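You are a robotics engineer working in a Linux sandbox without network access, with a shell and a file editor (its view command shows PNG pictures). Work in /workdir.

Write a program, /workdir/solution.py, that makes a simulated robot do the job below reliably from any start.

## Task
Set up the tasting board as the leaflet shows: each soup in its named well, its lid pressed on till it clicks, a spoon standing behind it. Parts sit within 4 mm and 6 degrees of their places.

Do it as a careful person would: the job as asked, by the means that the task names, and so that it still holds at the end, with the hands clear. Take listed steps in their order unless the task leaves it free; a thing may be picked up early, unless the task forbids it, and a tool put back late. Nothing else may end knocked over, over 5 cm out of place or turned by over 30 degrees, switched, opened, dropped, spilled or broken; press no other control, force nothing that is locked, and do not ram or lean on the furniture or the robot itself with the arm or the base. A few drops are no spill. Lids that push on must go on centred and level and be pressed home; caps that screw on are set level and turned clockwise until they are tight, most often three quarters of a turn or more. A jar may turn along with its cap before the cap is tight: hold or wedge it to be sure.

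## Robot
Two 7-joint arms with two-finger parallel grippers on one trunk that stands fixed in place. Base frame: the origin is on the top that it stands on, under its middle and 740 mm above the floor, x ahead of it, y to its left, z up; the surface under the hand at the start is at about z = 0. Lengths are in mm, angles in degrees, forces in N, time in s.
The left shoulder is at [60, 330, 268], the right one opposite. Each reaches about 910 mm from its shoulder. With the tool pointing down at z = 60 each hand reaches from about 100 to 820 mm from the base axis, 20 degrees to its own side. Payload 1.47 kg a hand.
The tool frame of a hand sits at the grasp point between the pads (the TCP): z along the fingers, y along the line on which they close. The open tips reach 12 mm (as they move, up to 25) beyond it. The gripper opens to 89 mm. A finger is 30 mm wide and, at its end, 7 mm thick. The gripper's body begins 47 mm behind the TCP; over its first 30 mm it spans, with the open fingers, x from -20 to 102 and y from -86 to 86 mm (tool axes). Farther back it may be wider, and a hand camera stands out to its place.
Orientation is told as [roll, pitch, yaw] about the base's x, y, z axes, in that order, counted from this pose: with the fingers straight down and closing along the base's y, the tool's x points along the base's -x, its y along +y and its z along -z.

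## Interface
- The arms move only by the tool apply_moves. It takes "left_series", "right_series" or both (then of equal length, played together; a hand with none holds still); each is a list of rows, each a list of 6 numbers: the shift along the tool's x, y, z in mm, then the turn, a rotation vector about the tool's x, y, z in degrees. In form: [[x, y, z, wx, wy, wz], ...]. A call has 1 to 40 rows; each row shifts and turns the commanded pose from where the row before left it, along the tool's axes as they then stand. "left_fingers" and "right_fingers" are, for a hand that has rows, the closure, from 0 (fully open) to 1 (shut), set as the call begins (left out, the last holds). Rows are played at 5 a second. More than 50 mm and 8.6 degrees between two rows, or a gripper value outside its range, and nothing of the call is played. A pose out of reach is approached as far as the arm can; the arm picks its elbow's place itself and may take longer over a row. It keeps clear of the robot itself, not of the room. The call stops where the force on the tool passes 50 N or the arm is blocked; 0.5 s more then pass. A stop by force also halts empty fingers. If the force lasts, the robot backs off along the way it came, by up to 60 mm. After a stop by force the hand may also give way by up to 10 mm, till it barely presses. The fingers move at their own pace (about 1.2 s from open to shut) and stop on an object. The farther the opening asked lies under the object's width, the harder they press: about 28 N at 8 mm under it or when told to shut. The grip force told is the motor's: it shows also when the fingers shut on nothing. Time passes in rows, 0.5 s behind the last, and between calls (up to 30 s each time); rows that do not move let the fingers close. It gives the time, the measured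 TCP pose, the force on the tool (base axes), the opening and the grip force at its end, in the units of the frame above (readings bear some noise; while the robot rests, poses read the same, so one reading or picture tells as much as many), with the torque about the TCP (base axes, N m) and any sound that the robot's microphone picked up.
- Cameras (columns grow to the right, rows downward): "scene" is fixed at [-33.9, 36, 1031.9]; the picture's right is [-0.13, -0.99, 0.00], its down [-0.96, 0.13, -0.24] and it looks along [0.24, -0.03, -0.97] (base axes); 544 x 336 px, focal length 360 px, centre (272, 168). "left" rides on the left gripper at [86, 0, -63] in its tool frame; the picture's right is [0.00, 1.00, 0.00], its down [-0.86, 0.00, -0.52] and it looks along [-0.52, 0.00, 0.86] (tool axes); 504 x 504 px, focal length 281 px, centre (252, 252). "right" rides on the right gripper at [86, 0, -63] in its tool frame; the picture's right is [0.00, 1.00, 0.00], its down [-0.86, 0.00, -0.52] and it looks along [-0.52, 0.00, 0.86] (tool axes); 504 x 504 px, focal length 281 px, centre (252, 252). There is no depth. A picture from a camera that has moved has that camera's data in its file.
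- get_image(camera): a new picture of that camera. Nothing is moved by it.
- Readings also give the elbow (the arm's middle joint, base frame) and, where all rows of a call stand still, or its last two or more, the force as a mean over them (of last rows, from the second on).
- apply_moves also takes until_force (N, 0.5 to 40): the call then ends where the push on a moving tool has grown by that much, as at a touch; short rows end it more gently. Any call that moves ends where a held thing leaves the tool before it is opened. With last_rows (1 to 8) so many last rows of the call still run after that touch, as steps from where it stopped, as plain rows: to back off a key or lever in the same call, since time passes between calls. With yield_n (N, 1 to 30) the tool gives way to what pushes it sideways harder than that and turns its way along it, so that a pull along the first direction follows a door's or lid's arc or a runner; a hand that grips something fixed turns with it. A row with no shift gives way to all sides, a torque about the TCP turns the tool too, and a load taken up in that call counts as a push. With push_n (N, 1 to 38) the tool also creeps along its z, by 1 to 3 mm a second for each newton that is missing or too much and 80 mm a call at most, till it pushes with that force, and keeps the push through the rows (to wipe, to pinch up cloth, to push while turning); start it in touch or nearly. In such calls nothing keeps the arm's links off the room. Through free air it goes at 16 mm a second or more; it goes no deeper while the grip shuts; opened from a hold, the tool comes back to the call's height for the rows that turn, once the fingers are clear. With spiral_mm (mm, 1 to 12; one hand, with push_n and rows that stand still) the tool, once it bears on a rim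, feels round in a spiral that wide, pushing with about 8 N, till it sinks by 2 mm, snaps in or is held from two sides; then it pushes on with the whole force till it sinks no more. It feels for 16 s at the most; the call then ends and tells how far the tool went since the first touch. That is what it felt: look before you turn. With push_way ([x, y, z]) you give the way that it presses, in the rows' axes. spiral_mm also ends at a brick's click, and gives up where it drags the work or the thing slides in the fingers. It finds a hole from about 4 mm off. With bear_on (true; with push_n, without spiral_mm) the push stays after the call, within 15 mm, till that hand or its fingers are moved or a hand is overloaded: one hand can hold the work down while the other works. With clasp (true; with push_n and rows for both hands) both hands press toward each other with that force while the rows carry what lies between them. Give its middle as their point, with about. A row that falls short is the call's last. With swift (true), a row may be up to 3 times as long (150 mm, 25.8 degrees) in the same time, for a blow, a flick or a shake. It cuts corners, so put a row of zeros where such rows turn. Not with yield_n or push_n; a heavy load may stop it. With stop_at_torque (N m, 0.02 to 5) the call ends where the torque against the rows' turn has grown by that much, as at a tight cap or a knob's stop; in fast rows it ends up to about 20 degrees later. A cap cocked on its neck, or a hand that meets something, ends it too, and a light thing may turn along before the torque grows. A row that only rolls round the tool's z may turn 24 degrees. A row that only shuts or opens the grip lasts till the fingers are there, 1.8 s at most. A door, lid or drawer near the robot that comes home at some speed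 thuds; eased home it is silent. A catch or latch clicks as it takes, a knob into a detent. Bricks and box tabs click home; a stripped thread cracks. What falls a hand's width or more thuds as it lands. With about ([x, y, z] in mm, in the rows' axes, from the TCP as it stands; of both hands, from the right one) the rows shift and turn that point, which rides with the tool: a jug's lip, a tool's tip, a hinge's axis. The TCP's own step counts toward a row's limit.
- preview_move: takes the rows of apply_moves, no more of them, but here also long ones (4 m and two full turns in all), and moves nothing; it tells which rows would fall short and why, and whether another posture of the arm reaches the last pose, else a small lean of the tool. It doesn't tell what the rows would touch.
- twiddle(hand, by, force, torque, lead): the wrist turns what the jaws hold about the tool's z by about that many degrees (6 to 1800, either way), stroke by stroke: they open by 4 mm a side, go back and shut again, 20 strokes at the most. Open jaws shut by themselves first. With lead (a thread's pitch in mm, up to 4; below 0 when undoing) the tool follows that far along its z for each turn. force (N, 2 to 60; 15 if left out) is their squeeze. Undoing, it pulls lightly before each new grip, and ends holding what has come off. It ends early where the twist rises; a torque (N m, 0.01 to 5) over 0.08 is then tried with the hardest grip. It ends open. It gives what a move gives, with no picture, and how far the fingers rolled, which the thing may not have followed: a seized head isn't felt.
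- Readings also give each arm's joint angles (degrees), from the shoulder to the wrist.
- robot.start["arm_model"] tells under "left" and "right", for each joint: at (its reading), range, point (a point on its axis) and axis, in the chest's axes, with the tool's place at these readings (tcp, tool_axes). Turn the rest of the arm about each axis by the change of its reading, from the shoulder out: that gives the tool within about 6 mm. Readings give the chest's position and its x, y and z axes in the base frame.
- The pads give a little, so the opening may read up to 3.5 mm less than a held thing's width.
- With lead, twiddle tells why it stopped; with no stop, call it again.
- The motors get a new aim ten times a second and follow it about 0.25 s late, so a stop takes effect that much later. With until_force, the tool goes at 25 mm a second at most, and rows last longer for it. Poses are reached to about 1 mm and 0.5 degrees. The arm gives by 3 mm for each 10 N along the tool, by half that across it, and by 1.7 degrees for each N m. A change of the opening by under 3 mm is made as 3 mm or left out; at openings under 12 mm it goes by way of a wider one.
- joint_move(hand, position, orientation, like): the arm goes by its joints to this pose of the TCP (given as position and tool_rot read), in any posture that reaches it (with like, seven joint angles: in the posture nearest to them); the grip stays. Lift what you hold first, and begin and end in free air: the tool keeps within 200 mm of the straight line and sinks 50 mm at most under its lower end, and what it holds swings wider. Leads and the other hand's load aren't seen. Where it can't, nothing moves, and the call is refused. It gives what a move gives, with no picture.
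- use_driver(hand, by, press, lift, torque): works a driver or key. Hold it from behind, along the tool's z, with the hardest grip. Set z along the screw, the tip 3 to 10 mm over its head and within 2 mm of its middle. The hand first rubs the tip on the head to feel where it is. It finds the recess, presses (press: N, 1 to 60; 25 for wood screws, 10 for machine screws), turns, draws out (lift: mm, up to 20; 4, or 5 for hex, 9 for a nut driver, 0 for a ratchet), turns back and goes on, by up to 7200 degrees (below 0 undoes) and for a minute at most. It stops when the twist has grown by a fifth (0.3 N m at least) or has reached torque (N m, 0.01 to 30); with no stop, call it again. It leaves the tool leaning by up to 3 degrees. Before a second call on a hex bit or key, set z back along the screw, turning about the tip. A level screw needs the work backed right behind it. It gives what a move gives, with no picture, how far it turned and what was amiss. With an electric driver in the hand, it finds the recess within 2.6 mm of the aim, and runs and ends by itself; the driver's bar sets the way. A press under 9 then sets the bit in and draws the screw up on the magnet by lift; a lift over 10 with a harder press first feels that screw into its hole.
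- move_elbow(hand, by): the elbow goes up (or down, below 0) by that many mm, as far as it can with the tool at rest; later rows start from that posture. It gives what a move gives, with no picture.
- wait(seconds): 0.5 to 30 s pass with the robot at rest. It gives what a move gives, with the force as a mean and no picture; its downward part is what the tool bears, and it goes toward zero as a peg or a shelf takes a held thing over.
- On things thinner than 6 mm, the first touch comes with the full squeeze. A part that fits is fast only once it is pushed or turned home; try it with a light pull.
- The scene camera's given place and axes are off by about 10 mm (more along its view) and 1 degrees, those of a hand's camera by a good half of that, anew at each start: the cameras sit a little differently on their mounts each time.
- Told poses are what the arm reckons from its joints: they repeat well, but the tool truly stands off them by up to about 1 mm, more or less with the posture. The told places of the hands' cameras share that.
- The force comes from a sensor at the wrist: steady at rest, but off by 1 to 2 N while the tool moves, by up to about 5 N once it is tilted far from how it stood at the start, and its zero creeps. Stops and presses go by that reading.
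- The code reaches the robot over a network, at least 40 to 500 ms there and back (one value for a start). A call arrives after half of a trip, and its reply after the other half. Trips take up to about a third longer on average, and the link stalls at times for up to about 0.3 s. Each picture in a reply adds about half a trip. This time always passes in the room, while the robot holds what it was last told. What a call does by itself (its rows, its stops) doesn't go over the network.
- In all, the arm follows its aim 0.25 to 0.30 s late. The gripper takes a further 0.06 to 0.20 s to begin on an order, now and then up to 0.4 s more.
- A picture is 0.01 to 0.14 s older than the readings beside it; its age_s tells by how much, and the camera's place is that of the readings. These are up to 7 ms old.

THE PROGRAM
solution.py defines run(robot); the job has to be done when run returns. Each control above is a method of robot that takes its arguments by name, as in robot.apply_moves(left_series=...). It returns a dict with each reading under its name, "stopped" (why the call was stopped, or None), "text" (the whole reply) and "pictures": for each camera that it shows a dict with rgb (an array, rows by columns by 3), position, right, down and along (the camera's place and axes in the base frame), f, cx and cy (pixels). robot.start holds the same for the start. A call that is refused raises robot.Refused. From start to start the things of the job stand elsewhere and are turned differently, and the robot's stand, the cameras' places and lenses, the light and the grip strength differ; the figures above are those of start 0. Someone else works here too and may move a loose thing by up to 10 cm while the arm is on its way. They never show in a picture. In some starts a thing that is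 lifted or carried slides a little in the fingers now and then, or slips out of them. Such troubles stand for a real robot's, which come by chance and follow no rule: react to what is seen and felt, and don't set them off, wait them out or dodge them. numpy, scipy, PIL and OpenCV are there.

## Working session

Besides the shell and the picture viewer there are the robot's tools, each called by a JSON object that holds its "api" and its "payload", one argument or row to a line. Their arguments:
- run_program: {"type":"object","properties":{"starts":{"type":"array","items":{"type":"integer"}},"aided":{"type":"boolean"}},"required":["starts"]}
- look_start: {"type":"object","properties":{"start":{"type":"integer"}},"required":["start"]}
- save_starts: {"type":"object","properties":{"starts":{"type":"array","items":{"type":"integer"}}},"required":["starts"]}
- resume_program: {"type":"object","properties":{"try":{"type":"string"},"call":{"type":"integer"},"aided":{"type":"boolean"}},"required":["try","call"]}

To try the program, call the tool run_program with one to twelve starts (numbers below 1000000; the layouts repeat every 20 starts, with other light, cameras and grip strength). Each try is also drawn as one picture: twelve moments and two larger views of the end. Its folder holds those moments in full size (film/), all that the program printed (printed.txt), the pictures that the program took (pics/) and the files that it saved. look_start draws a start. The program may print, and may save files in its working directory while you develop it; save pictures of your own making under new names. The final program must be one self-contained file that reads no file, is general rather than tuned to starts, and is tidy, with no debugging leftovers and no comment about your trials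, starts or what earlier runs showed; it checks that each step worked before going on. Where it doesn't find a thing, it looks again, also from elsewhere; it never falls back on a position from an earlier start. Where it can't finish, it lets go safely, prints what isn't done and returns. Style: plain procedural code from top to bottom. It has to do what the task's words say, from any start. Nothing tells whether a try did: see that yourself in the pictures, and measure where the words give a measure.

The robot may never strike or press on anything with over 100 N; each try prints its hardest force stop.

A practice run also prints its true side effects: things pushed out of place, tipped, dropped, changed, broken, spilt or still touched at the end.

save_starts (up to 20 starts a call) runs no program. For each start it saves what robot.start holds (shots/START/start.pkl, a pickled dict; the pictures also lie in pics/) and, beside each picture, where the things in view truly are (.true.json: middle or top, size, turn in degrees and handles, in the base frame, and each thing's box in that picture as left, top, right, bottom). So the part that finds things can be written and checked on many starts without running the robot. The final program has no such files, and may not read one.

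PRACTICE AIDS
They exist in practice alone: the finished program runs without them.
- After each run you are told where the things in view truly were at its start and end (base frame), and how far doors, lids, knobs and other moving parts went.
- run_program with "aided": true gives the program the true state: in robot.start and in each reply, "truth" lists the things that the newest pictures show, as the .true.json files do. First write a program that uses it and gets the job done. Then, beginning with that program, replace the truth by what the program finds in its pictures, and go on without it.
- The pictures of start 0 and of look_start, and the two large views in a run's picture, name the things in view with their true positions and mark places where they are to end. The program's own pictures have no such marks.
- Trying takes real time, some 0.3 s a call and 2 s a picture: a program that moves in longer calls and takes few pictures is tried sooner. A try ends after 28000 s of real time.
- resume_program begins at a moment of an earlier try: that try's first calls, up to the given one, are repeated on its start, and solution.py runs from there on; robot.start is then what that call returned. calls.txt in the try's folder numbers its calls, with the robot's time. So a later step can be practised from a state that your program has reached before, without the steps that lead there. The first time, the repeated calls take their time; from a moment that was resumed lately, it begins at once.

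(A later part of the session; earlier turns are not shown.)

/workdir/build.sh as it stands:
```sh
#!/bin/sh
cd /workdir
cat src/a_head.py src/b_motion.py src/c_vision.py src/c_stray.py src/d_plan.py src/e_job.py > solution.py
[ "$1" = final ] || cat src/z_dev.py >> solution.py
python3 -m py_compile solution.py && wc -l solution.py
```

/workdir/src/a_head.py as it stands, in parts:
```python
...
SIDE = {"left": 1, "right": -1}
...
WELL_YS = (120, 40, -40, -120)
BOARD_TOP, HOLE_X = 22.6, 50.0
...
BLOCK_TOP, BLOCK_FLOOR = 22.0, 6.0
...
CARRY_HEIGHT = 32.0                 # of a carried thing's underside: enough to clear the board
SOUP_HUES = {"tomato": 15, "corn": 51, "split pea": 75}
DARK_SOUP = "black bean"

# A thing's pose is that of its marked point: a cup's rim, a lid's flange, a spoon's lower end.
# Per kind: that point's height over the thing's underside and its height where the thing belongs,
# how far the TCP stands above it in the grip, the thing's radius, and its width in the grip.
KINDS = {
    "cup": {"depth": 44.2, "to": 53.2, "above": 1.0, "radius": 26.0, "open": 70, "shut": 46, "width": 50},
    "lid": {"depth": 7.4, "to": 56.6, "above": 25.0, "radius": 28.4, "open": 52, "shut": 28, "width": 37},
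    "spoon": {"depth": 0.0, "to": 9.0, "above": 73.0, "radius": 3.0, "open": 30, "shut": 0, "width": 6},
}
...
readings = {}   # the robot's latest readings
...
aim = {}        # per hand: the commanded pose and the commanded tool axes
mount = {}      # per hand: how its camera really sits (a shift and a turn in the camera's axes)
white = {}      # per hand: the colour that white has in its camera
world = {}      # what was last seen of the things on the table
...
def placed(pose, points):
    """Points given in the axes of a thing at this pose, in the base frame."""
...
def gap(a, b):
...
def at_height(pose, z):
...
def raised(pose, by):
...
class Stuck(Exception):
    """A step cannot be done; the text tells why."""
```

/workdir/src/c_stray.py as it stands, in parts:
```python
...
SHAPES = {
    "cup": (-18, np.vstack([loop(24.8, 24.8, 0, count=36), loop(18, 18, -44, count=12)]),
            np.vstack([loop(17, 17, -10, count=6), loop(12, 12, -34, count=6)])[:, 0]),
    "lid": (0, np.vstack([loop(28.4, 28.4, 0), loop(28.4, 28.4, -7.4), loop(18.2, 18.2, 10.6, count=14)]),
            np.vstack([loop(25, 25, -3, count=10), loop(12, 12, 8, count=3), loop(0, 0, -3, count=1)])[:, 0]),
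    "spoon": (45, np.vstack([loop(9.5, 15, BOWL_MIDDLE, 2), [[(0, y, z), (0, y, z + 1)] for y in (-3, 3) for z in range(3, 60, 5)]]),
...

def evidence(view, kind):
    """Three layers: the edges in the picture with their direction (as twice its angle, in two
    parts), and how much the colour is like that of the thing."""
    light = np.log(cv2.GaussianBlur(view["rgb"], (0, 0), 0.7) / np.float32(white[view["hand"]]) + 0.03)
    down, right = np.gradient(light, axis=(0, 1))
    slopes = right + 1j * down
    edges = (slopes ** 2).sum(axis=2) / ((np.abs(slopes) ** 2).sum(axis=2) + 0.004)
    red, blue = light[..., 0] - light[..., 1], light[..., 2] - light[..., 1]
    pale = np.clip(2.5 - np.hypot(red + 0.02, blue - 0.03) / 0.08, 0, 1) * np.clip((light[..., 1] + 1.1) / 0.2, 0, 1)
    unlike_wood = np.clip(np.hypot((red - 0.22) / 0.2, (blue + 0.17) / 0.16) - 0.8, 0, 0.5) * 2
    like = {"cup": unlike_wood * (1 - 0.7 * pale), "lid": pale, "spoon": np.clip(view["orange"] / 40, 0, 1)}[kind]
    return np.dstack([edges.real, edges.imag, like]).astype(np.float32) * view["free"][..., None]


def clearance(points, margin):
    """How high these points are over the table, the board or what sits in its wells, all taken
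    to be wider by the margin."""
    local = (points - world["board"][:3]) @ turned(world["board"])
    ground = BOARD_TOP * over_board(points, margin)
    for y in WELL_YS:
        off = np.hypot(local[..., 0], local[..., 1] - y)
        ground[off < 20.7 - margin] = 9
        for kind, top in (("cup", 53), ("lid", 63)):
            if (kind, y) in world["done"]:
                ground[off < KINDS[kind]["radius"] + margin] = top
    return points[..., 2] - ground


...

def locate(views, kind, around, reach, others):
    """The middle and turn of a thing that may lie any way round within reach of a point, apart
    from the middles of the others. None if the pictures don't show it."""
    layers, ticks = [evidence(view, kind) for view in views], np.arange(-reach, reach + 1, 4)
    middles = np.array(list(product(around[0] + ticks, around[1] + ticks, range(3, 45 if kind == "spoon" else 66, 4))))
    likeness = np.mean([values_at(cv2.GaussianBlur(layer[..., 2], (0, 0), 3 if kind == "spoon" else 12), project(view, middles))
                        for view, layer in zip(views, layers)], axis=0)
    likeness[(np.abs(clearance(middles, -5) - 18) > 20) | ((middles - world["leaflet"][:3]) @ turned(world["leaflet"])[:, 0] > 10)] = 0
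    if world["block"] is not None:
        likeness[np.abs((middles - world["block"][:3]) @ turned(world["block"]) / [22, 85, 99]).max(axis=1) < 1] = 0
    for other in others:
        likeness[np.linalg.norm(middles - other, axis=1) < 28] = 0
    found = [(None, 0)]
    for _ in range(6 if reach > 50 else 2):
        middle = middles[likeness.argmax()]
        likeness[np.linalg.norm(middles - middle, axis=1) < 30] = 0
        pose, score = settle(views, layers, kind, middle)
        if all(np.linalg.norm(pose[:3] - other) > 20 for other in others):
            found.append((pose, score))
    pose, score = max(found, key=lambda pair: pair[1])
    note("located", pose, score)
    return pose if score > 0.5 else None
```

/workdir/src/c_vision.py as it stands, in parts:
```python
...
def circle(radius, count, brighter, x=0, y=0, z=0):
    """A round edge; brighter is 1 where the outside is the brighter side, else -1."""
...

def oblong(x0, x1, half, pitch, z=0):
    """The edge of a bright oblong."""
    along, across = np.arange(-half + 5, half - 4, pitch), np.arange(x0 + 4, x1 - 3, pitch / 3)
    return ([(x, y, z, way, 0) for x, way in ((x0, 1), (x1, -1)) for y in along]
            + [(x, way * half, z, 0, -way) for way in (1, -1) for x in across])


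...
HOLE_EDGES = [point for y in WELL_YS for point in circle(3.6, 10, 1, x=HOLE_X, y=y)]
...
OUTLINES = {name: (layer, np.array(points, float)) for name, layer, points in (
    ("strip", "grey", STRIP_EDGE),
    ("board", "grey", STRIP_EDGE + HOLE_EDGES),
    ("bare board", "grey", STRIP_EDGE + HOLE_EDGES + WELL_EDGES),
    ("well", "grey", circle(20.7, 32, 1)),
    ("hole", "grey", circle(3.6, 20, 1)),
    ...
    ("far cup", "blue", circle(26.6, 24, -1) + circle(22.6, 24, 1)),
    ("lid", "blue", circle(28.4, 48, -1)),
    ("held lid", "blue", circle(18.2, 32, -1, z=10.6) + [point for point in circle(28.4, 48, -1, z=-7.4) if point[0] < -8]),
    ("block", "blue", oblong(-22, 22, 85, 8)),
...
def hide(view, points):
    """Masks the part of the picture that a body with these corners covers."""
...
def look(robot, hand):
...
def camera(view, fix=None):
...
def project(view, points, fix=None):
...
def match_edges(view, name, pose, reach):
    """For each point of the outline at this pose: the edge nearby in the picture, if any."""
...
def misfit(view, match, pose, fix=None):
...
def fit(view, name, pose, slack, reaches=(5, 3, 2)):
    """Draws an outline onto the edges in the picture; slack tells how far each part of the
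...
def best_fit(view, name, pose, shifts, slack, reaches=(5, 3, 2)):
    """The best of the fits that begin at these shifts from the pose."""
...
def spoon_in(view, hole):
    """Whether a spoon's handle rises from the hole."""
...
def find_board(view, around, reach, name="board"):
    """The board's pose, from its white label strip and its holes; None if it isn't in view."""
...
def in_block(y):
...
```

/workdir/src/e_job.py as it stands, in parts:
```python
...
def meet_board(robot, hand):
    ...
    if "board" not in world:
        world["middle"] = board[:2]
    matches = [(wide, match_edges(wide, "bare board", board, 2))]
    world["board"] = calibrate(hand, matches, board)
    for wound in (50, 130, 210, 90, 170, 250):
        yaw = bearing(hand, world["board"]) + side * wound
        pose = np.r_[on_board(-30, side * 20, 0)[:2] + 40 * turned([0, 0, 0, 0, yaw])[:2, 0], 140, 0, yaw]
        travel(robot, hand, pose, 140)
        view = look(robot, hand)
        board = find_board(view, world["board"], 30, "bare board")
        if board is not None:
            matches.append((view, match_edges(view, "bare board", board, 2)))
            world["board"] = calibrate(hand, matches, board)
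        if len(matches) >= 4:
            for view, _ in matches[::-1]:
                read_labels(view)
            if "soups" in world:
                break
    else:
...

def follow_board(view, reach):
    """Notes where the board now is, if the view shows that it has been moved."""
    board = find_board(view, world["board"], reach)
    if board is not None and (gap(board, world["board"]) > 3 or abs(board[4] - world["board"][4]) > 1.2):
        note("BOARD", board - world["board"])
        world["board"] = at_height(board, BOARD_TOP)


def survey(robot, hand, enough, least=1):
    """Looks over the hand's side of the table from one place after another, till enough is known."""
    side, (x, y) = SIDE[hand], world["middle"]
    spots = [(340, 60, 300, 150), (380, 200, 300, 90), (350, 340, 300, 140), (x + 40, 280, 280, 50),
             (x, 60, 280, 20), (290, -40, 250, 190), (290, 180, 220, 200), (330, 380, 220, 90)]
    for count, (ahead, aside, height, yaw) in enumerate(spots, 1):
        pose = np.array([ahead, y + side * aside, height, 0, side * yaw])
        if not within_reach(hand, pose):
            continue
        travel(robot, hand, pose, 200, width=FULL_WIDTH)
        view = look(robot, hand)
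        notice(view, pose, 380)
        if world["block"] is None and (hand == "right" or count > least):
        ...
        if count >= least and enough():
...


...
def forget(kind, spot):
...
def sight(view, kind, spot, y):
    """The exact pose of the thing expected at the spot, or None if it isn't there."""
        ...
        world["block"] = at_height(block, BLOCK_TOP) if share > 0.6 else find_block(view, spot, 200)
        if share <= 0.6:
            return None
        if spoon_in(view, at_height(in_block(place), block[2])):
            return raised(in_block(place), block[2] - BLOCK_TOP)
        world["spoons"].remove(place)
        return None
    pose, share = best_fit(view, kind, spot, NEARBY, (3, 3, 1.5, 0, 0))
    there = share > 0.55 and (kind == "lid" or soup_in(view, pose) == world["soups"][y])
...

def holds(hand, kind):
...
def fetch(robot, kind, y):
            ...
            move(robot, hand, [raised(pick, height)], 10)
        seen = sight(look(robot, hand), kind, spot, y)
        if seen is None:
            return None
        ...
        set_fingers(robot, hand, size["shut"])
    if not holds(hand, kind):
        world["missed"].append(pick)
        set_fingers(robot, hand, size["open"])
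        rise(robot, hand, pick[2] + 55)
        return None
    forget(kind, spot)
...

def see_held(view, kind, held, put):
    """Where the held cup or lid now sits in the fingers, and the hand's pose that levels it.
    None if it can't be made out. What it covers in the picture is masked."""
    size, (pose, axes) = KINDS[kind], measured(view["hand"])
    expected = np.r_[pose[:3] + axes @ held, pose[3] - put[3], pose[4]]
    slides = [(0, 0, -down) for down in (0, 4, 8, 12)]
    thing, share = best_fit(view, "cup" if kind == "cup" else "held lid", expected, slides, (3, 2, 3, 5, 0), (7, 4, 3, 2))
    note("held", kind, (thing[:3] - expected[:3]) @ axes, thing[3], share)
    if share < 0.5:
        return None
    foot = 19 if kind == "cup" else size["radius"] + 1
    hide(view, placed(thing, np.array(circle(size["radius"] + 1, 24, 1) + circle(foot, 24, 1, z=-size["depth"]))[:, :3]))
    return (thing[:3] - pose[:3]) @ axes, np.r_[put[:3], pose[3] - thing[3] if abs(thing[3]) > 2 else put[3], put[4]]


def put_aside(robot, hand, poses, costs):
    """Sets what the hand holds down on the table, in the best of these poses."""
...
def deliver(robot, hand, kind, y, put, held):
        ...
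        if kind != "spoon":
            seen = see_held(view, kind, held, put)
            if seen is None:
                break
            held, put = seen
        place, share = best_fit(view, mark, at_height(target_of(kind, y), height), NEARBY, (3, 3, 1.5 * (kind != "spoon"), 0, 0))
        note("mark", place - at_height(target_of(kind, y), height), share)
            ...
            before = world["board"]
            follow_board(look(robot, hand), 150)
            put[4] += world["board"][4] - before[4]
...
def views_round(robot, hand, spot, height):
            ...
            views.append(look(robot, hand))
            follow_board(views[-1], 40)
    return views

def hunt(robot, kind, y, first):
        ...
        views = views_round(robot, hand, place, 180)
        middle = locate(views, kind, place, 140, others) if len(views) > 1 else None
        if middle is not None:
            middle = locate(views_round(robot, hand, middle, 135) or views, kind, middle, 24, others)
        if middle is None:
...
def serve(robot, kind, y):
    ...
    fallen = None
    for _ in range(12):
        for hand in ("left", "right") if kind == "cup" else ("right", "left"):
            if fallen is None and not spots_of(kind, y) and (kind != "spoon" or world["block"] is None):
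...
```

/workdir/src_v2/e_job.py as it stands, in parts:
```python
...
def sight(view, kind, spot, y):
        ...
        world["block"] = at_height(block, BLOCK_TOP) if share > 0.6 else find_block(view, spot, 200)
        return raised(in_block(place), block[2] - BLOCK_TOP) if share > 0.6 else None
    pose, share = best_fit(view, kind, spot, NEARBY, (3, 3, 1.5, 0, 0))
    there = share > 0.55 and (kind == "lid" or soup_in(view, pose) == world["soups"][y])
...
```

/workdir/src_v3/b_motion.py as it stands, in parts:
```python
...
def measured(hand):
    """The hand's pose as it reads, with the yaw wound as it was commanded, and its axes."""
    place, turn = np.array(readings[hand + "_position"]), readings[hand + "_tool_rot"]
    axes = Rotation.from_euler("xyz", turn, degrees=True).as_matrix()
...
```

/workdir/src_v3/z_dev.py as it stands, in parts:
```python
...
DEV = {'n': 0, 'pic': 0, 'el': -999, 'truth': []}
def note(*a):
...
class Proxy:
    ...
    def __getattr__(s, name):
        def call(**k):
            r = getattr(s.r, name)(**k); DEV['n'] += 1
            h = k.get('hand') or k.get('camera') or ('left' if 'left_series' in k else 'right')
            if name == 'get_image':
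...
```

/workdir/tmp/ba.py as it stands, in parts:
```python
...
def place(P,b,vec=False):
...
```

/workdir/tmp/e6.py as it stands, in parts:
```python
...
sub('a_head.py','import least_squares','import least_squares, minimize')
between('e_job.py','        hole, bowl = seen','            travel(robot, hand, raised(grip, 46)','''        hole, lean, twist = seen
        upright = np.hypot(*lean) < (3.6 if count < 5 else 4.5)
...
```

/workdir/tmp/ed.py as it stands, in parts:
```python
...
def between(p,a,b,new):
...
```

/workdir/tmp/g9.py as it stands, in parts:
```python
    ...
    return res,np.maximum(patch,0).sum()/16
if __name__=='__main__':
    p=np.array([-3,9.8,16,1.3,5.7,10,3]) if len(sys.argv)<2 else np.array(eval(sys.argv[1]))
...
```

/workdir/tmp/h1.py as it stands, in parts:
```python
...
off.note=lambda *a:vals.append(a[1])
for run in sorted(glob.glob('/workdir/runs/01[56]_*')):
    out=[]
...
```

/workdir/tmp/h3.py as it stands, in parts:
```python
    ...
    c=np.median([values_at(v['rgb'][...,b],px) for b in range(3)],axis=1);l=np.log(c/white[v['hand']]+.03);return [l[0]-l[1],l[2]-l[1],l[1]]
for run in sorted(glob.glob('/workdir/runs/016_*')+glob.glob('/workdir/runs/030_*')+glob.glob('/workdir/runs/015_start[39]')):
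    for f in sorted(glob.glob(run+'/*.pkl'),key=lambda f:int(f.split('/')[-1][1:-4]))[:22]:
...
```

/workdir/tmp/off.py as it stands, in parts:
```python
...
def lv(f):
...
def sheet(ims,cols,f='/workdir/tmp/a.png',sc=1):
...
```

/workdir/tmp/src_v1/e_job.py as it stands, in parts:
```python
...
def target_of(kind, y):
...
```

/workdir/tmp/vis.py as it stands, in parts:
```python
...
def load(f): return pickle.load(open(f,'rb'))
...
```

```bash
cd /workdir && cat > tmp/e8.py <<'EOF'
import sys; sys.path.insert(0,'tmp'); from ed import *
sub('e_job.py','''        if share <= 0.6:
            return None
        if spoon_in(view, at_height(in_block(place), block[2])):
            return raised(in_block(place), block[2] - BLOCK_TOP)
        world["spoons"].remove(place)
        return None
''','''        return raised(in_block(place), block[2] - BLOCK_TOP) if share > 0.6 else None
''')
sub('e_job.py','''        seen = sight(look(robot, hand), kind, spot, y)
''','''        view = look(robot, hand)
        seen = sight(view, kind, spot, y)
''')
sub('e_job.py','''    if not holds(hand, kind):
        world["missed"].append(pick)
''','''    if not holds(hand, kind):
        world["missed"].append(pick)
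        if kind == "spoon" and not spoon_in(view, at_height(spot, BLOCK_TOP)):
            forget(kind, spot)
''')
EOF
python3 tmp/e8.py; cd tmp; cat > m1.py <<'EOF'
from off import *
import sys
def helds(kind):
  for run in sorted(glob.glob('/workdir/runs/01[56]_*')+glob.glob('/workdir/runs/030_*')):
    for f in sorted(glob.glob(run+'/*.pkl'),key=lambda f:int(f.split('/')[-1][1:-4]))[:70]:
        d=pickle.load(open(f,'rb'))
        if d['tag'] and d['tag'][0]=='deliver' and d['tag'][2]==kind and d['r'][d['tag'][1]+'_position'][2]<140:
            v=lv(f);aim.clear();pose,axes=measured(v['hand'])
            T=[t for t in v['truth'] if {'cup':'soup','lid':'lid'}[kind] in t['name'] and np.linalg.norm(np.array(t['centre'])-pose[:3])<40]
            if T: yield f,v,pose,axes,T[0]
if __name__=='__main__':
  ims=[]
  for f,v,pose,axes,t in helds('cup'):
    exp=np.r_[pose[:3]-[0,0,1],0,pose[4]]
    th,sh=best_fit(v,'cup',exp,[(0,0,-d) for d in (0,4,8,12)],(3,2,3,5,0),(7,4,3,2))
    if sh<.72:
        p=project(v,th[:3]);sz=190;im=cv2.getRectSubPix(v['rgb'],(sz,sz),(float(p[0]),float(p[1])-20));im=cv2.resize(np.clip(im,0,255).astype(np.uint8)[...,::-1],None,fx=2,fy=2,interpolation=cv2.INTER_CUBIC)
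        for q in project(v,placed(th,OUTLINES['cup'][1][:,:3])): cv2.circle(im,tuple(np.rint((q-p+[0,20]+(sz-1)/2)*2+.5).astype(int).tolist()),1,(255,0,255),-1)
        im=np.ascontiguousarray(im[::-1,::-1]);cv2.putText(im,'%s %.2f p%d T%d'%(f[14:],sh,pose[3],t['tilt']),(3,14),0,.45,(0,255,255),1);ims.append(im)
    print('%.2f'%sh,(placed(th,[0,0,-22])-t['centre']).round().astype(int).tolist(),end=' | ')
  sheet(ims[-12:],4)
EOF
python3 m1.py
```

```text
0.82 [0, 0, 1] | 0.70 [0, -1, 0] | 0.90 [0, 0, 0] | 0.77 [-1, 0, 0] | 0.70 [-1, 0, 0] | 0.50 [1, 0, -5] | 0.67 [-1, 0, 1] | 0.61 [-1, 0, 1] | 0.80 [1, 0, 1] | 0.72 [1, 0, 1] | 0.73 [1, 0, 0] | 0.90 [0, 1, 0] | 0.88 [0, -1, 1] | 0.76 [0, 0, 0] | 1.00 [0, 0, 1] | 0.69 [0, 1, 1] | 0.70 [0, -2, 0] | 0.68 [0, -2, 0] | 0.72 [-1, -2, 0] | 0.89 [0, -2, 0] | 0.64 [-1, 1, 0] | 0.67 [0, 0, 1] | 0.77 [-1, 0, 1] | 0.63 [-1, 0, 1] | 0.79 [0, 1, 1] | 1.00 [0, 0, 0] | 0.76 [0, 0, 1] | 0.93 [0, 0, 0] | 0.71 [0, -1, 1] | 0.76 [0, -1, 1] | 0.73 [0, 0, 1] | 0.97 [0, 0, 0] | 0.82 [0, 0, 1] | 0.74 [0, -1, 1] | 0.69 [-1, -1, 1] | 1.00 [0, 0, 0] | 0.53 [0, 0, -2] | 0.51 [0, 0, -1] | 0.52 [0, 0, 1] | 0.79 [1, 1, 1] | 0.73 [1, 0, 0] | 0.76 [0, 0, 1] | 0.95 [1, 1, 0] | 0.84 [2, -2, 1] | 0.69 [-1, -3, 0] | 0.79 [1, -3, 1] | 0.72 [0, 1, 1] | 0.66 [0, -1, 0] | 0.76 [1, 0, 1] | 0.72 [0, 0, 1] | 0.77 [1, 0, 1] | 0.78 [2, 0, 1] | 1.00 [1, 0, 0] | 0.81 [1, -1, 2] | 0.83 [1, 0, 0] | 0.55 [1, 0, -1] | 0.62 [0, 0, 0] | 0.74 [0, 1, 0] | 0.93 [1, 0, 1] | 0.67 [0, 0, 2] | 1.00 [0, -1, 0] | 0.67 [-1, -1, 1] | 0.70 [-1, -1, 1] | 0.74 [-1, 0, 0] | 0.92 [0, 0, 1] | 0.60 [0, 0, 0] | 0.60 [0, 0, 0] | 0.47 [-2, 2, -2] | 0.79 [3, 0, 1] | 0.53 [1, -1, 2] | 0.74 [2, -1, 1] | 0.95 [2, 0, 0] | 
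```

View /workdir/tmp/a.png

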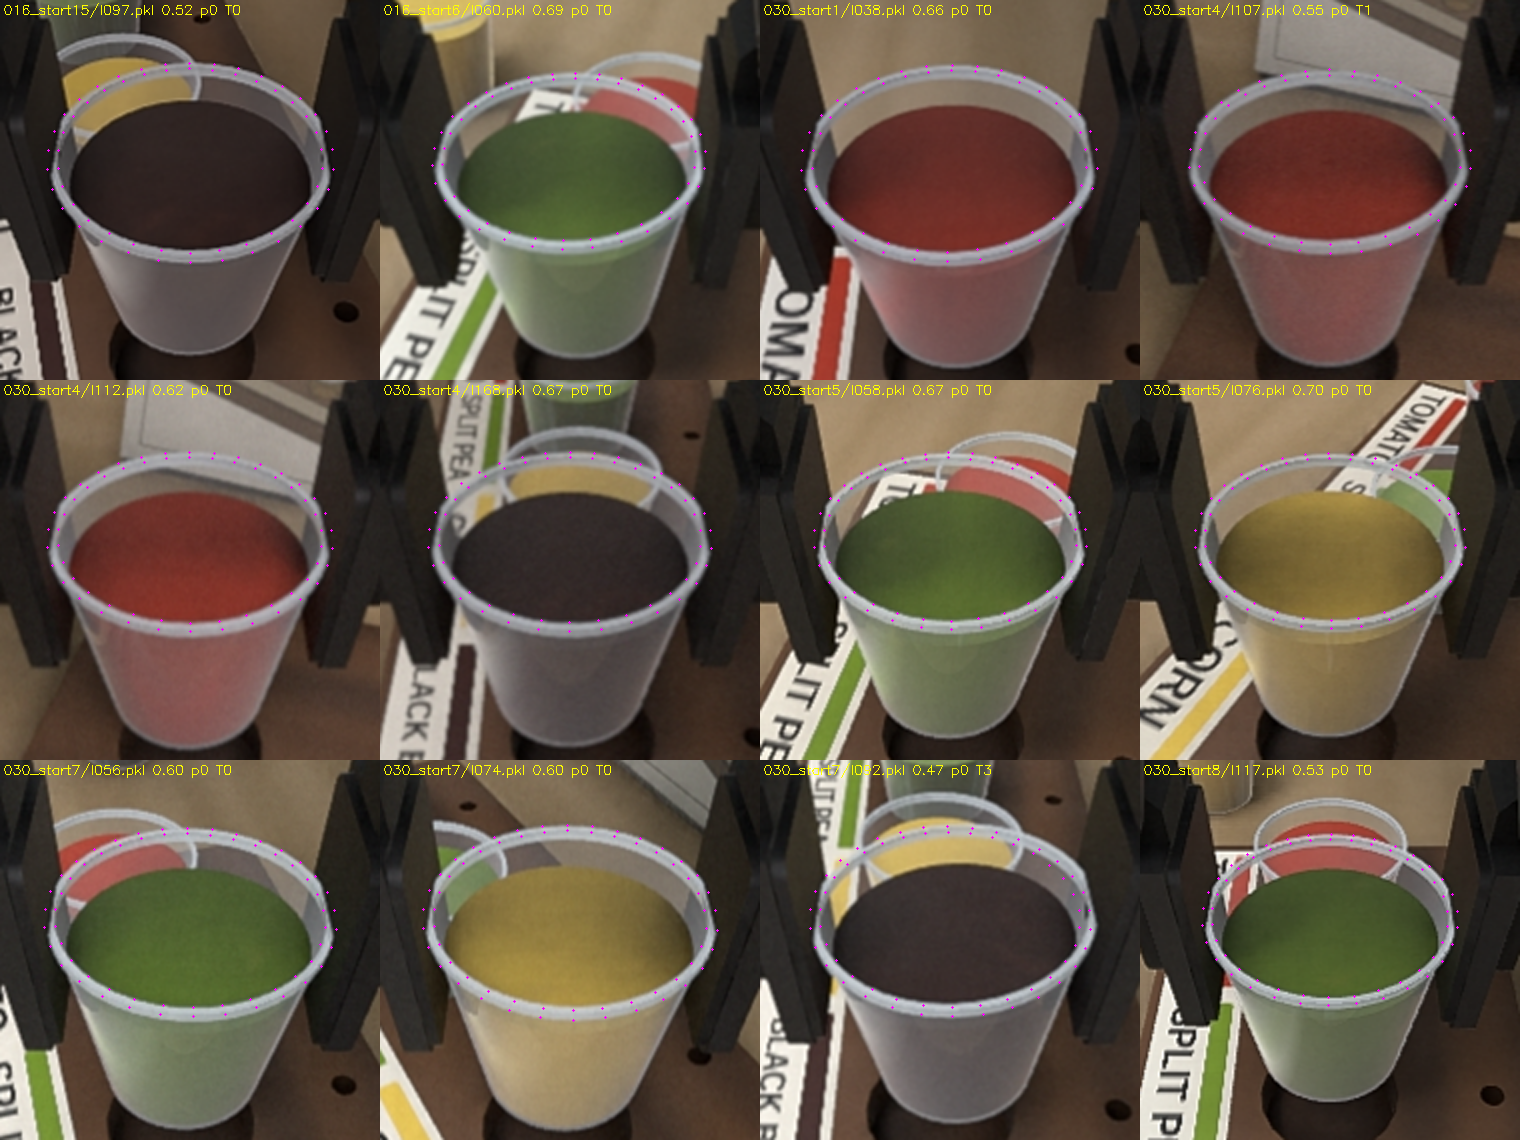

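```bash
cd /workdir/tmp; cat > m2.py <<'EOF'
from m1 import *
H=list(helds('cup'))
def model(p):
    ro,ri,a,b,rf,zf=p
    pts=[(x,y,a*x/ro-b,dx,dy) for x,y,_,dx,dy in circle(ro,32,-1) if abs(y)<24]+[(x,y,-a*x/ri-b,dx,dy) for x,y,_,dx,dy in circle(ri,32,1) if abs(y)<22.5]
    pts+=[q for q in circle(rf,36,-1,z=zf) if q[0]<-4]
    OUTLINES['held cup']=('blue',np.array(pts))
p=np.array([25.5,23.6,.6,0,18,-44.])
for it in range(3):
    model(p);M=[];sh=[];E=[]
    for f,v,pose,axes,t in H:
        exp=np.r_[np.array(t['centre'])+[0,0,21.7],0,pose[4]]
        th,s=fit(v,'held cup',exp,(2,2,.4,1,0),(5,3,2));sh.append(s)
        m=match_edges(v,'held cup',th,2.5);O=OUTLINES['held cup'][1][:,:3]
        M.append((v,m,th,[np.flatnonzero((O==q).all(1))[0] for q in m[0]]))
    def err(q):
        model(q);O=OUTLINES['held cup'][1][:,:3]
        if len(O)!=n0: print('len')
        return np.concatenate([misfit(v,(O[i],)+m[1:],th) for v,m,th,i in M])
    n0=len(OUTLINES['held cup'][1])
    p=least_squares(err,p,loss='cauchy',f_scale=.5,diff_step=1e-3,x_scale=.1).x;print(p,np.percentile(sh,[0,10,50]))
model(p);out=[]
for f,v,pose,axes,t in H:
    exp=np.r_[pose[:3]-[0,0,1],0,pose[4]]
    th,s=best_fit(v,'held cup',exp,[(0,0,-d) for d in (0,4,8,12)],(3,2,3,5,0),(7,4,3,2))
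    print('%.2f'%s,(placed(th,[0,0,-21.7])-t['centre']).round().astype(int).tolist(),'%.0f/%d'%(th[3],t['tilt']),end=' | ')
EOF
python3 m2.py
```

```text
[ 25.56  23.61   0.64  -0.05  18.51 -43.36] [0.   0.17 0.32]
[ 25.59  23.63   0.69  -0.09  18.94 -42.81] [0.12 0.16 0.32]
[ 25.63  23.65   0.72  -0.14  19.24 -42.43] [0.08 0.15 0.34]
0.92 [6, -4, 11] -1/0 | 0.87 [6, -5, 11] -1/0 | 0.66 [5, 1, 1] 5/0 | 0.83 [8, -4, 10] -1/0 | 0.97 [9, -4, 9] -1/0 | 0.64 [8, -5, 9] 1/3 | 0.88 [9, -4, 9] -0/0 | 0.51 [5, -5, -3] -0/0 | 0.71 [-1, -2, 6] 2/0 | 0.68 [-2, -1, 6] 2/0 | 0.68 [-2, -1, 6] 2/0 | 0.59 [-2, -2, 3] -1/0 | 0.81 [5, -7, 12] -0/0 | 0.68 [2, 1, 3] 3/0 | 0.73 [4, -1, 4] 6/0 | 0.81 [3, -5, 13] -0/0 | 0.95 [-5, -9, 5] -0/0 | 0.90 [-7, -7, 5] -0/0 | 0.89 [-6, -9, 5] -0/0 | 0.48 [-8, -5, -4] 1/0 | 0.97 [-8, -7, 10] -1/0 | 0.90 [-3, -10, 10] -1/0 | 0.64 [-7, -5, 0] 4/0 | 0.85 [-9, -7, 10] -0/0 | 0.69 [4, 0, 3] 3/0 | 0.56 [6, -8, 7] -1/0 | 0.68 [2, -3, 3] 3/0 | 0.60 [1, -5, -1] 0/0 | 0.70 [5, 1, 2] 3/0 | 0.73 [4, 2, 1] 3/0 | 0.50 [5, -2, 1] -2/0 | 0.57 [4, 3, 0] -0/0 | 0.83 [8, 6, 9] -1/0 | 0.90 [10, -2, 9] -0/0 | 0.69 [6, 1, 0] 3/0 | 0.69 [7, 2, -7] 5/0 | 0.69 [2, -7, -5] 3/1 | 0.65 [2, -7, -5] 3/0 | 0.67 [0, -7, -4] 3/0 | 0.37 [1, -1, 7] -6/0 | 0.51 [-2, -1, 7] -1/0 | 0.52 [-2, 0, 7] -0/0 | 0.54 [-3, 3, -1] 5/0 | 0.23 [3, -3, 2] 0/0 | 0.88 [-8, -8, 4] 0/0 | 0.91 [-3, -10, 5] -0/0 | 0.81 [3, -2, -6] -1/0 | 0.74 [-3, -11, 8] -1/0 | 0.69 [-2, -7, 0] 3/0 | 0.59 [3, 5, -1] 5/2 | 0.73 [2, -7, 0] 3/0 | 0.73 [2, 4, 3] 3/0 | 0.48 [5, 2, 1] -0/0 | 0.69 [4, 2, 4] 3/0 | 0.57 [5, -1, 2] -0/0 | 0.65 [4, 0, -1] 3/1 | 0.77 [4, 0, 0] 4/0 | 0.70 [0, 4, -1] 3/0 | 0.44 [0, 3, 0] 0/0 | 0.70 [2, 4, 1] 3/0 | 0.72 [4, 2, 5] 1/0 | 0.71 [1, 4, -4] 3/0 | 0.70 [-1, 5, -3] 3/0 | 0.72 [0, 4, -3] 5/0 | 0.62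 [4, 4, -1] -0/0 | 0.70 [4, -3, 1] 3/0 | 0.67 [3, -5, 1] 4/0 | 0.46 [2, -4, 2] 4/3 | 0.88 [1, 0, -1] -1/0 | 0.92 [1, 0, 0] -1/0 | 0.93 [0, 0, -1] -1/0 | 0.76 [1, 0, -1] -0/0 | 
```

```bash
cd /workdir/tmp; cat >> off.py <<'EOF'
def bake(v):
    v['told place'],v['told axes']=camera(v);v['white']=white[v['hand']].copy()
    for h in SIDE: mount[h]=np.zeros(6)
    return v
EOF
sed -i 's/v=lv(f);aim.clear()/v=bake(lv(f));aim.clear()/' m1.py; python3 m2.py
```

```text
[ 25.38  23.66   0.77   0.05  18.35 -43.41] [0.5  0.7  0.77]
[ 25.32  23.72   0.88   0.07  18.48 -43.2 ] [0.62 0.73 0.85]
[ 25.29  23.76   0.94   0.07  18.52 -43.12] [0.63 0.73 0.88]
0.93 [0, 0, 1] -0/0 | 0.87 [0, -1, 0] -0/0 | 0.86 [1, 0, 0] -0/0 | 0.86 [0, 0, 0] -0/0 | 0.95 [-1, 0, 0] -0/0 | 0.63 [-2, -1, 0] -1/3 | 0.85 [-1, 0, 0] 0/0 | 0.89 [-1, 0, 0] 0/0 | 0.93 [0, 1, 0] 0/0 | 0.88 [1, 0, 0] -0/0 | 0.89 [1, 1, 0] -0/0 | 0.84 [0, 1, 0] -0/0 | 0.91 [1, -1, 0] -0/0 | 0.87 [0, 0, 0] -0/0 | 0.77 [1, -1, 1] -1/0 | 0.82 [0, 0, 0] 0/0 | 0.97 [0, -2, 0] -0/0 | 0.87 [0, -2, 0] -0/0 | 0.85 [0, -2, 0] -0/0 | 0.70 [0, -2, 1] -0/0 | 0.95 [-1, 0, 1] 0/0 | 0.90 [0, 0, 1] 0/0 | 0.90 [-1, 0, 1] -0/0 | 0.90 [-1, 0, 0] 0/0 | 0.92 [0, 1, 0] -0/0 | 0.80 [0, 0, 0] -0/0 | 0.86 [0, 0, 0] -1/0 | 0.82 [0, 0, 0] 0/0 | 0.93 [0, -1, 0] -0/0 | 0.86 [0, 0, 0] 0/0 | 0.77 [0, 0, 0] -0/0 | 0.71 [0, 0, 0] 0/0 | 0.92 [-1, 0, 0] -0/0 | 0.90 [0, -1, 0] 0/0 | 0.88 [-1, 0, 0] 0/0 | 0.89 [0, 0, 0] 0/0 | 0.90 [0, 0, 0] 0/1 | 0.95 [0, 0, 0] -0/0 | 0.93 [0, 0, 0] -0/0 | 0.95 [0, 1, 1] -0/0 | 0.88 [1, 0, 0] -0/0 | 0.88 [0, 0, 0] -0/0 | 0.82 [1, 0, 0] 0/0 | 0.83 [1, -2, 0] -0/0 | 0.90 [0, -3, 0] 0/0 | 0.91 [0, -2, 0] -0/0 | 0.81 [0, 1, 0] -0/0 | 0.96 [0, -1, 0] -0/0 | 0.93 [1, 0, 0] -0/0 | 0.67 [0, 1, 1] -0/2 | 0.86 [0, 0, 0] -0/0 | 0.88 [1, 0, -1] -0/0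 | 0.82 [0, 0, 0] -0/0 | 0.90 [0, 0, 1] -0/0 | 0.84 [1, 0, -1] -0/0 | 0.83 [0, 0, -1] 0/1 | 0.86 [0, 0, 0] 0/0 | 0.86 [1, 0, 0] -0/0 | 0.73 [1, -1, 1] 0/0 | 0.85 [1, 0, 1] 0/0 | 0.78 [1, -1, 0] -0/0 | 0.88 [-1, -1, 0] -0/0 | 0.88 [-1, 0, 1] -0/0 | 0.89 [-1, 0, 0] 0/0 | 0.85 [1, 0, 0] -0/0 | 0.92 [0, 0, 0] -0/0 | 0.95 [0, -1, 0] -0/0 | 0.66 [1, -1, 0] -0/3 | 0.88 [2, 0, 0] -0/0 | 0.92 [1, -1, 1] -0/0 | 0.93 [1, 0, 0] -0/0 | 0.93 [1, 0, -1] -0/0 | 
```

```bash
cd /workdir && cat > tmp/e9.py <<'EOF'
import sys; sys.path.insert(0,'tmp'); from ed import *
sub('c_vision.py','''    ("lid", "blue", circle(28.4, 48, -1)),
''','''    ("held cup", "blue", bead(25.3, -1) + bead(23.8, 1) + [point for point in circle(18.5, 36, -1, z=-43.1) if point[0] < -4]),
    ("lid", "blue", circle(28.4, 48, -1)),
''')
sub('c_vision.py','''def oblong(''','''def bead(radius, brighter):
    """An edge of a cup's rolled rim as it shows from the side of -x, but for where the pads touch."""
    return [(x, y, -0.95 * brighter * x / radius, dx, dy) for x, y, _, dx, dy in circle(radius, 32, brighter) if abs(y) < 0.95 * radius]


def oblong(''')
between('e_job.py','def see_held(','def put_aside','''def see_held(view, kind, held, put):
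    """Where the held cup or lid now sits in the fingers, and the hand's pose that levels it.
    What it covers in the picture is masked."""
    size, (pose, axes) = KINDS[kind], measured(view["hand"])
    expected = np.r_[pose[:3] + axes @ held, pose[3] - put[3], pose[4]]
    slides = [(0, 0, -down) for down in (0, 4, 8, 12)]
    thing, share = best_fit(view, "held " + kind, expected, slides, (3, 2, 3, 5, 0), (7, 4, 3, 2))
    note("held", kind, (thing[:3] - expected[:3]) @ axes, thing[3], share)
    if share < 0.5:
        thing = expected
    foot = 19 if kind == "cup" else size["radius"] + 1
    hide(view, placed(thing, np.array(circle(size["radius"] + 1, 24, 1) + circle(foot, 24, 1, z=-size["depth"]))[:, :3]))
    return (thing[:3] - pose[:3]) @ axes, np.r_[put[:3], pose[3] - thing[3] if abs(thing[3]) > 2 else put[3], put[4]]


''')
sub('e_job.py','''            seen = see_held(view, kind, held, put)
            if seen is None:
                break
            held, put = seen
''','''            held, put = see_held(view, kind, held, put)
''')
between('c_stray.py','def evidence(','def clearance','''def evidence(view, kind, soup):
    """Three layers: the edges in the picture with their direction (as twice its angle, in two
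    parts), and how much the colour is like that of the thing."""
    light = np.log(cv2.GaussianBlur(view["rgb"], (0, 0), 0.7) / np.float32(white[view["hand"]]) + 0.03)
    down, right = np.gradient(light, axis=(0, 1))
    slopes = right + 1j * down
    edges = (slopes ** 2).sum(axis=2) / ((np.abs(slopes) ** 2).sum(axis=2) + 0.004)
    tint = light[..., ::2] - light[..., 1:2]
    if kind == "cup":
        wood = np.median(np.vstack([tint[np.linalg.norm(tint - WOOD_TINT, axis=2) < 0.12], WOOD_TINT]), axis=0)
        *way, least = SOUP_TINTS[soup]
        like = np.clip(((tint - wood) @ way - least) / 0.06, 0, 1) * np.clip((-0.4 - light[..., 1]) / 0.2, soup != DARK_SOUP, 1)
    elif kind == "lid":
        like = np.clip(2.5 - np.linalg.norm(tint - [-0.02, 0.03], axis=2) / 0.08, 0, 1) * np.clip((light[..., 1] + 1.1) / 0.2, 0, 1)
    else:
        like = np.clip(view["orange"] / 40, 0, 1)
    return np.dstack([edges.real, edges.imag, like]).astype(np.float32) * view["free"][..., None]


''')
sub('c_stray.py','''def locate(views, kind, around, reach, others):''','''def locate(views, kind, soup, around, reach, others):''')
sub('c_stray.py','[evidence(view, kind) for','[evidence(view, kind, soup) for')
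sub('c_stray.py','''    for other in others:
        likeness[np.linalg.norm(middles - other, axis=1) < 28] = 0
''','''    apart = 40 if kind == "cup" else 20
    for other in others:
        likeness[np.linalg.norm(middles - other, axis=1) < apart + 8] = 0
''')
sub('c_stray.py','- other) > 20 for','- other) > apart for')
sub('a_head.py','''DARK_SOUP = "black bean"
''','''DARK_SOUP = "black bean"

# A tint is log(red / green), log(blue / green). Per soup: the way in which the tint of its cup
# differs from that of the wood, and by how much at least.
WOOD_TINT = (0.14, -0.2)
SOUP_TINTS = {"tomato": (1, 0, 0.08), "corn": (0, -1, 0.03), "split pea": (-0.8, -0.6, 0.05), "black bean": (-0.5, 0.87, 0.1)}
''')
sub('a_head.py','''SOUP_HUES =''','''PATIENCE = 2400                     # s after which nothing more is begun
SOUP_HUES =''')
sub('e_job.py','locate(views, kind, place, 140','locate(views, kind, world["soups"][y], place, 140')
sub('e_job.py','or views, kind, middle, 24','or views, kind, world["soups"][y], middle, 24')
sub('e_job.py','''            follow_board(views[-1], 40)
''','')
between('e_job.py','def follow_board(','def survey(','''def follow_board(view):
    """Notes where the board now is, if the view shows most of it, and at another place."""
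    board = find_board(view, world["board"], 150)
    if board is not None:
        board, share = fit(view, "board", at_height(board, BOARD_TOP), (5, 5, 0, 0, 2))
        holes, seen = match_edges(view, "holes", board, 2)[::3]
        note("BOARD", board - world["board"], share, len(holes), seen)
        if share > 0.7 and len(holes) > 18 and (gap(board, world["board"]) > 4 or abs(board[4] - world["board"][4]) > 1.5):
            world["board"] = board


''')
sub('c_vision.py','''    ("well", "grey"''','''    ("holes", "grey", HOLE_EDGES),
    ("well", "grey"''')
sub('e_job.py','follow_board(look(robot, hand), 150)','follow_board(look(robot, hand))')
sub('e_job.py','''    for _ in range(12):
        for hand in ("left"''','''    for _ in range(10):
        if readings["t"] > PATIENCE:
            raise Stuck("there was no time left for it")
        for hand in ("left"''')
sub('z_dev.py',"            r = getattr(s.r, name)(**k); DEV['n'] += 1\n","            if DEV['n'] > 900: raise SystemError('too many calls')\n            r = getattr(s.r, name)(**k); DEV['n'] += 1\n")
EOF
python3 tmp/e9.py; ./build.sh; cd tmp; cat > f5.py <<'EOF'
from off import *
import off,sys,re
off.note=lambda *a:None
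exec(compile(open('/workdir/src/c_stray.py').read(),'c_stray','exec'))
LAST=[];note=lambda *a:LAST.append(a)
CEN={'cup':-21.7,'lid':1.6,'spoon':45.5};NAME={'cup':'soup','lid':'lid','spoon':'tasting spoon'}
def groups(run,kind):
    g=[]
    for f in sorted(glob.glob(run+'/*.pkl'),key=lambda f:int(f.split('/')[-1][1:-4])):
        d=pickle.load(open(f,'rb'));h='left' if f.split('/')[-1][0]=='l' else 'right';p=np.array(d['r'][h+'_position'])
        ok=d['tag'] and d['tag'][:2]==('hunt',kind)
        if g and (not ok or np.abs(p-g[0][1]).max()>6): 
            if len(g)>1: yield g
            g=[]
        if ok: g.append((f,p,d['tag'][2]))
    if len(g)>1: yield g
if __name__=='__main__':
  kind=sys.argv[1]
  for run in sys.argv[3:]:
    run='/workdir/runs/'+run;n=0
    for g in groups(run,kind):
        views=[lv(f) for f,_,_ in g];y=g[0][2];soup=world['soups'][y];here=g[0][1]
        T={tuple(t['centre']):t for v in views for t in v['truth'] if NAME[kind] in t['name'] and (kind!='cup' or soup in t['name'])}
        B=[t for v in views for t in v['truth'] if t['name']=='tasting board']
        if B: world['board'][:2]=B[0]['centre'][:2]
        known=[target_of(kind,w) for w in WELL_YS if (kind,w) in world['done']]+(list(world['cups'].values()) if kind=='cup' else world['lids'] if kind=='lid' else [])
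        others=[placed(p,[0,0,SHAPES[kind][0]]) for p in known]
        locate(views,kind,soup,here,140,others);pose,sc=LAST[-1][1:]
        T=[t for t in T.values() if gap(t['centre'],here)<150 and all(gap(t['centre'],o)>10 for o in others)]
        msg=''
        if pose is not None and T:
            t=min(T,key=lambda t:gap(t['centre'],pose));msg='err %s tilt %d/%d'%((placed(pose,[0,0,CEN[kind]-SHAPES[kind][0]])-t['centre']).round().astype(int).tolist(),pose[3],t['tilt'])
        print(g[0][0][14:],len(g),soup,here.round(),'%.2f'%sc,msg or 'absent');n+=1
        if n>=int(sys.argv[2]): break
EOF
python3 f5.py cup 9 030_start7 030_start8
```

```text
1472 solution.py
030_start7/l100.pkl 4 black bean [240. -28. 180.] 0.65 err [0, -1, 2] tilt 78/81
030_start7/l108.pkl 4 black bean [229.  -8. 180.] 0.66 err [1, 1, 1] tilt 84/81
030_start7/l116.pkl 4 black bean [230. 194. 180.] 0.21 absent
030_start7/l124.pkl 4 black bean [484.  -7. 180.] 0.31 absent
030_start7/l132.pkl 4 black bean [417. -46. 135.] 0.44 absent
030_start7/r156.pkl 4 black bean [239. -28. 180.] 0.65 err [-2, -1, 3] tilt 78/81
030_start7/r164.pkl 4 black bean [230.  -7. 180.] 0.65 err [-2, 0, -1] tilt 77/81
030_start7/r172.pkl 4 black bean [ 230. -208.  180.] 0.36 absent
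030_start7/l182.pkl 4 black bean [230. 192. 179.] 0.23 absent
030_start8/l060.pkl 4 split pea [311. 143. 180.] 0.67 err [-1, 0, 1] tilt 77/81
030_start8/l068.pkl 4 split pea [300. 133. 136.] 0.66 err [0, 0, 1] tilt 78/81
030_start8/l091.pkl 4 split pea [240.  75. 181.] 0.94 err [1, 1, 1] tilt 0/0
030_start8/l099.pkl 4 split pea [240.  84. 135.] 0.83 err [1, 1, 1] tilt 0/0
```

```bash
cd /workdir && ./build.sh && cat tmp/x3.py >> solution.py
```

```text
1472 solution.py
```

{"api": "resume_program", "payload": {
  "try": "016_start15",
  "call": 31,
  "aided": true
}}

```text
start 15: the program ran to its end; ended at 594 s after 294 calls; force stops 0; side effects: none; picture: runs/031_start15/film.png
truly, at the start (base frame, mm): tomato soup sample middle [207.0, 201.0, 23.0], turned 150.0 degrees; split pea soup sample middle [391.0, 155.0, 23.0], turned 166.0 degrees; corn soup sample middle [382.0, 270.0, 23.0], turned -105.0 degrees; black bean soup sample middle [176.0, -48.0, 23.0], turned 65.0 degrees; tasting spoon middle [459.0, -330.0, 52.0], turned -93.0 degrees; tasting spoon middle [457.0, -374.0, 52.0], turned -93.0 degrees; tasting spoon middle [455.0, -418.0, 52.0], turned -93.0 degrees; tasting spoon middle [453.0, -462.0, 52.0], turned -93.0 degrees; dome lid middle [184.0, -271.0, 9.0], turned 69.0 degrees; dome lid middle [270.0, -270.0, 9.0], turned 94.0 degrees; dome lid middle [353.0, -302.0, 9.0], turned 92.0 degrees; dome lid middle [315.0, -429.0, 9.0], turned 111.0 degrees; spoon block middle [456.0, -396.0, 11.0], turned -93.0 degrees; leaflet middle [619.0, -55.0, 133.0], turned -94.0 degrees; spoon carton middle [677.0, -478.0, 58.0], turned -89.0 degrees; spoon carton middle [677.0, -418.0, 58.0], turned -91.0 degrees
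truly, at the end (base frame, mm): tomato soup sample middle [368.0, 62.0, 32.0], turned 20.0 degrees; split pea soup sample middle [368.0, -18.0, 32.0], turned -127.0 degrees; corn soup sample middle [368.0, -97.0, 32.0], turned -84.0 degrees; black bean soup sample middle [368.0, -177.0, 32.0], turned 68.0 degrees; tasting spoon middle [459.0, -330.0, 52.0], turned -93.0 degrees; tasting spoon middle [457.0, -374.0, 52.0], turned -93.0 degrees; tasting spoon middle [455.0, -418.0, 52.0], turned -93.0 degrees; tasting spoon middle [453.0, -462.0, 52.0], turned -93.0 degrees; dome lid middle [184.0, -271.0, 9.0], turned 69.0 degrees; dome lid middle [270.0, -270.0, 9.0], turned 94.0 degrees; dome lid middle [353.0, -302.0, 9.0], turned 92.0 degrees; dome lid middle [315.0, -429.0, 9.0], turned 111.0 degrees; tasting board middle [369.0, -58.0, 12.0], turned -90.0 degrees; spoon block middle [456.0, -396.0, 11.0], turned -93.0 degrees; leaflet middle [619.0, -55.0, 133.0], turned -94.0 degrees; spoon carton middle [683.0, -358.0, 58.0], turned -88.0 degrees
elbow 514 done 4 {}
```

{"api": "resume_program", "payload": {
  "try": "016_start0",
  "call": 28,
  "aided": true
}}

```text
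start 0: the program ran to its end; ended at 673 s after 299 calls; force stops 0; side effects: none; picture: runs/032_start0/film.png
truly, at the start (base frame, mm): tomato soup sample middle [446.0, 288.0, 23.0], turned 51.0 degrees; split pea soup sample middle [230.0, 331.0, 23.0], turned 7.0 degrees; corn soup sample middle [131.0, 73.0, 23.0], turned -131.0 degrees; black bean soup sample middle [147.0, 239.0, 23.0], turned 91.0 degrees; tasting spoon middle [403.0, -268.0, 52.0], turned -96.0 degrees; tasting spoon middle [398.0, -312.0, 52.0], turned -96.0 degrees; tasting spoon middle [394.0, -356.0, 52.0], turned -96.0 degrees; tasting spoon middle [389.0, -399.0, 52.0], turned -96.0 degrees; dome lid middle [164.0, -241.0, 9.0], turned 83.0 degrees; dome lid middle [213.0, -355.0, 9.0], turned 88.0 degrees; dome lid middle [263.0, -228.0, 9.0], turned 61.0 degrees; dome lid middle [299.0, -376.0, 9.0], turned 91.0 degrees; leaflet middle [553.0, 10.0, 133.0], turned -96.0 degrees; spoon block middle [396.0, -334.0, 11.0], turned -96.0 degrees; tasting board middle [319.0, -8.0, 12.0], turned -90.0 degrees; spoon carton middle [633.0, -308.0, 58.0], turned -88.0 degrees
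truly, at the end (base frame, mm): tomato soup sample middle [318.0, 112.0, 32.0], turned -130.0 degrees; split pea soup sample middle [318.0, 32.0, 32.0], turned 70.0 degrees; corn soup sample middle [318.0, -47.0, 32.0], turned -117.0 degrees; black bean soup sample middle [423.0, 338.0, 23.0], turned -116.0 degrees; tasting spoon middle [403.0, -268.0, 52.0], turned -96.0 degrees; tasting spoon middle [398.0, -312.0, 52.0], turned -96.0 degrees; tasting spoon middle [394.0, -356.0, 52.0], turned -96.0 degrees; tasting spoon middle [389.0, -399.0, 52.0], turned -96.0 degrees; dome lid middle [164.0, -241.0, 9.0], turned 83.0 degrees; dome lid middle [213.0, -355.0, 9.0], turned 88.0 degrees; dome lid middle [263.0, -228.0, 9.0], turned 61.0 degrees; dome lid middle [299.0, -376.0, 9.0], turned 91.0 degrees; spoon block middle [396.0, -334.0, 11.0], turned -96.0 degrees; spoon carton middle [627.0, -428.0, 58.0], turned -89.0 degrees; tasting board middle [319.0, -8.0, 12.0], turned -90.0 degrees; spoon carton middle [627.0, -368.0, 58.0], turned -91.0 degrees
STUCK no hand can get at the fallen cup
elbow 473 done 3 {}
```

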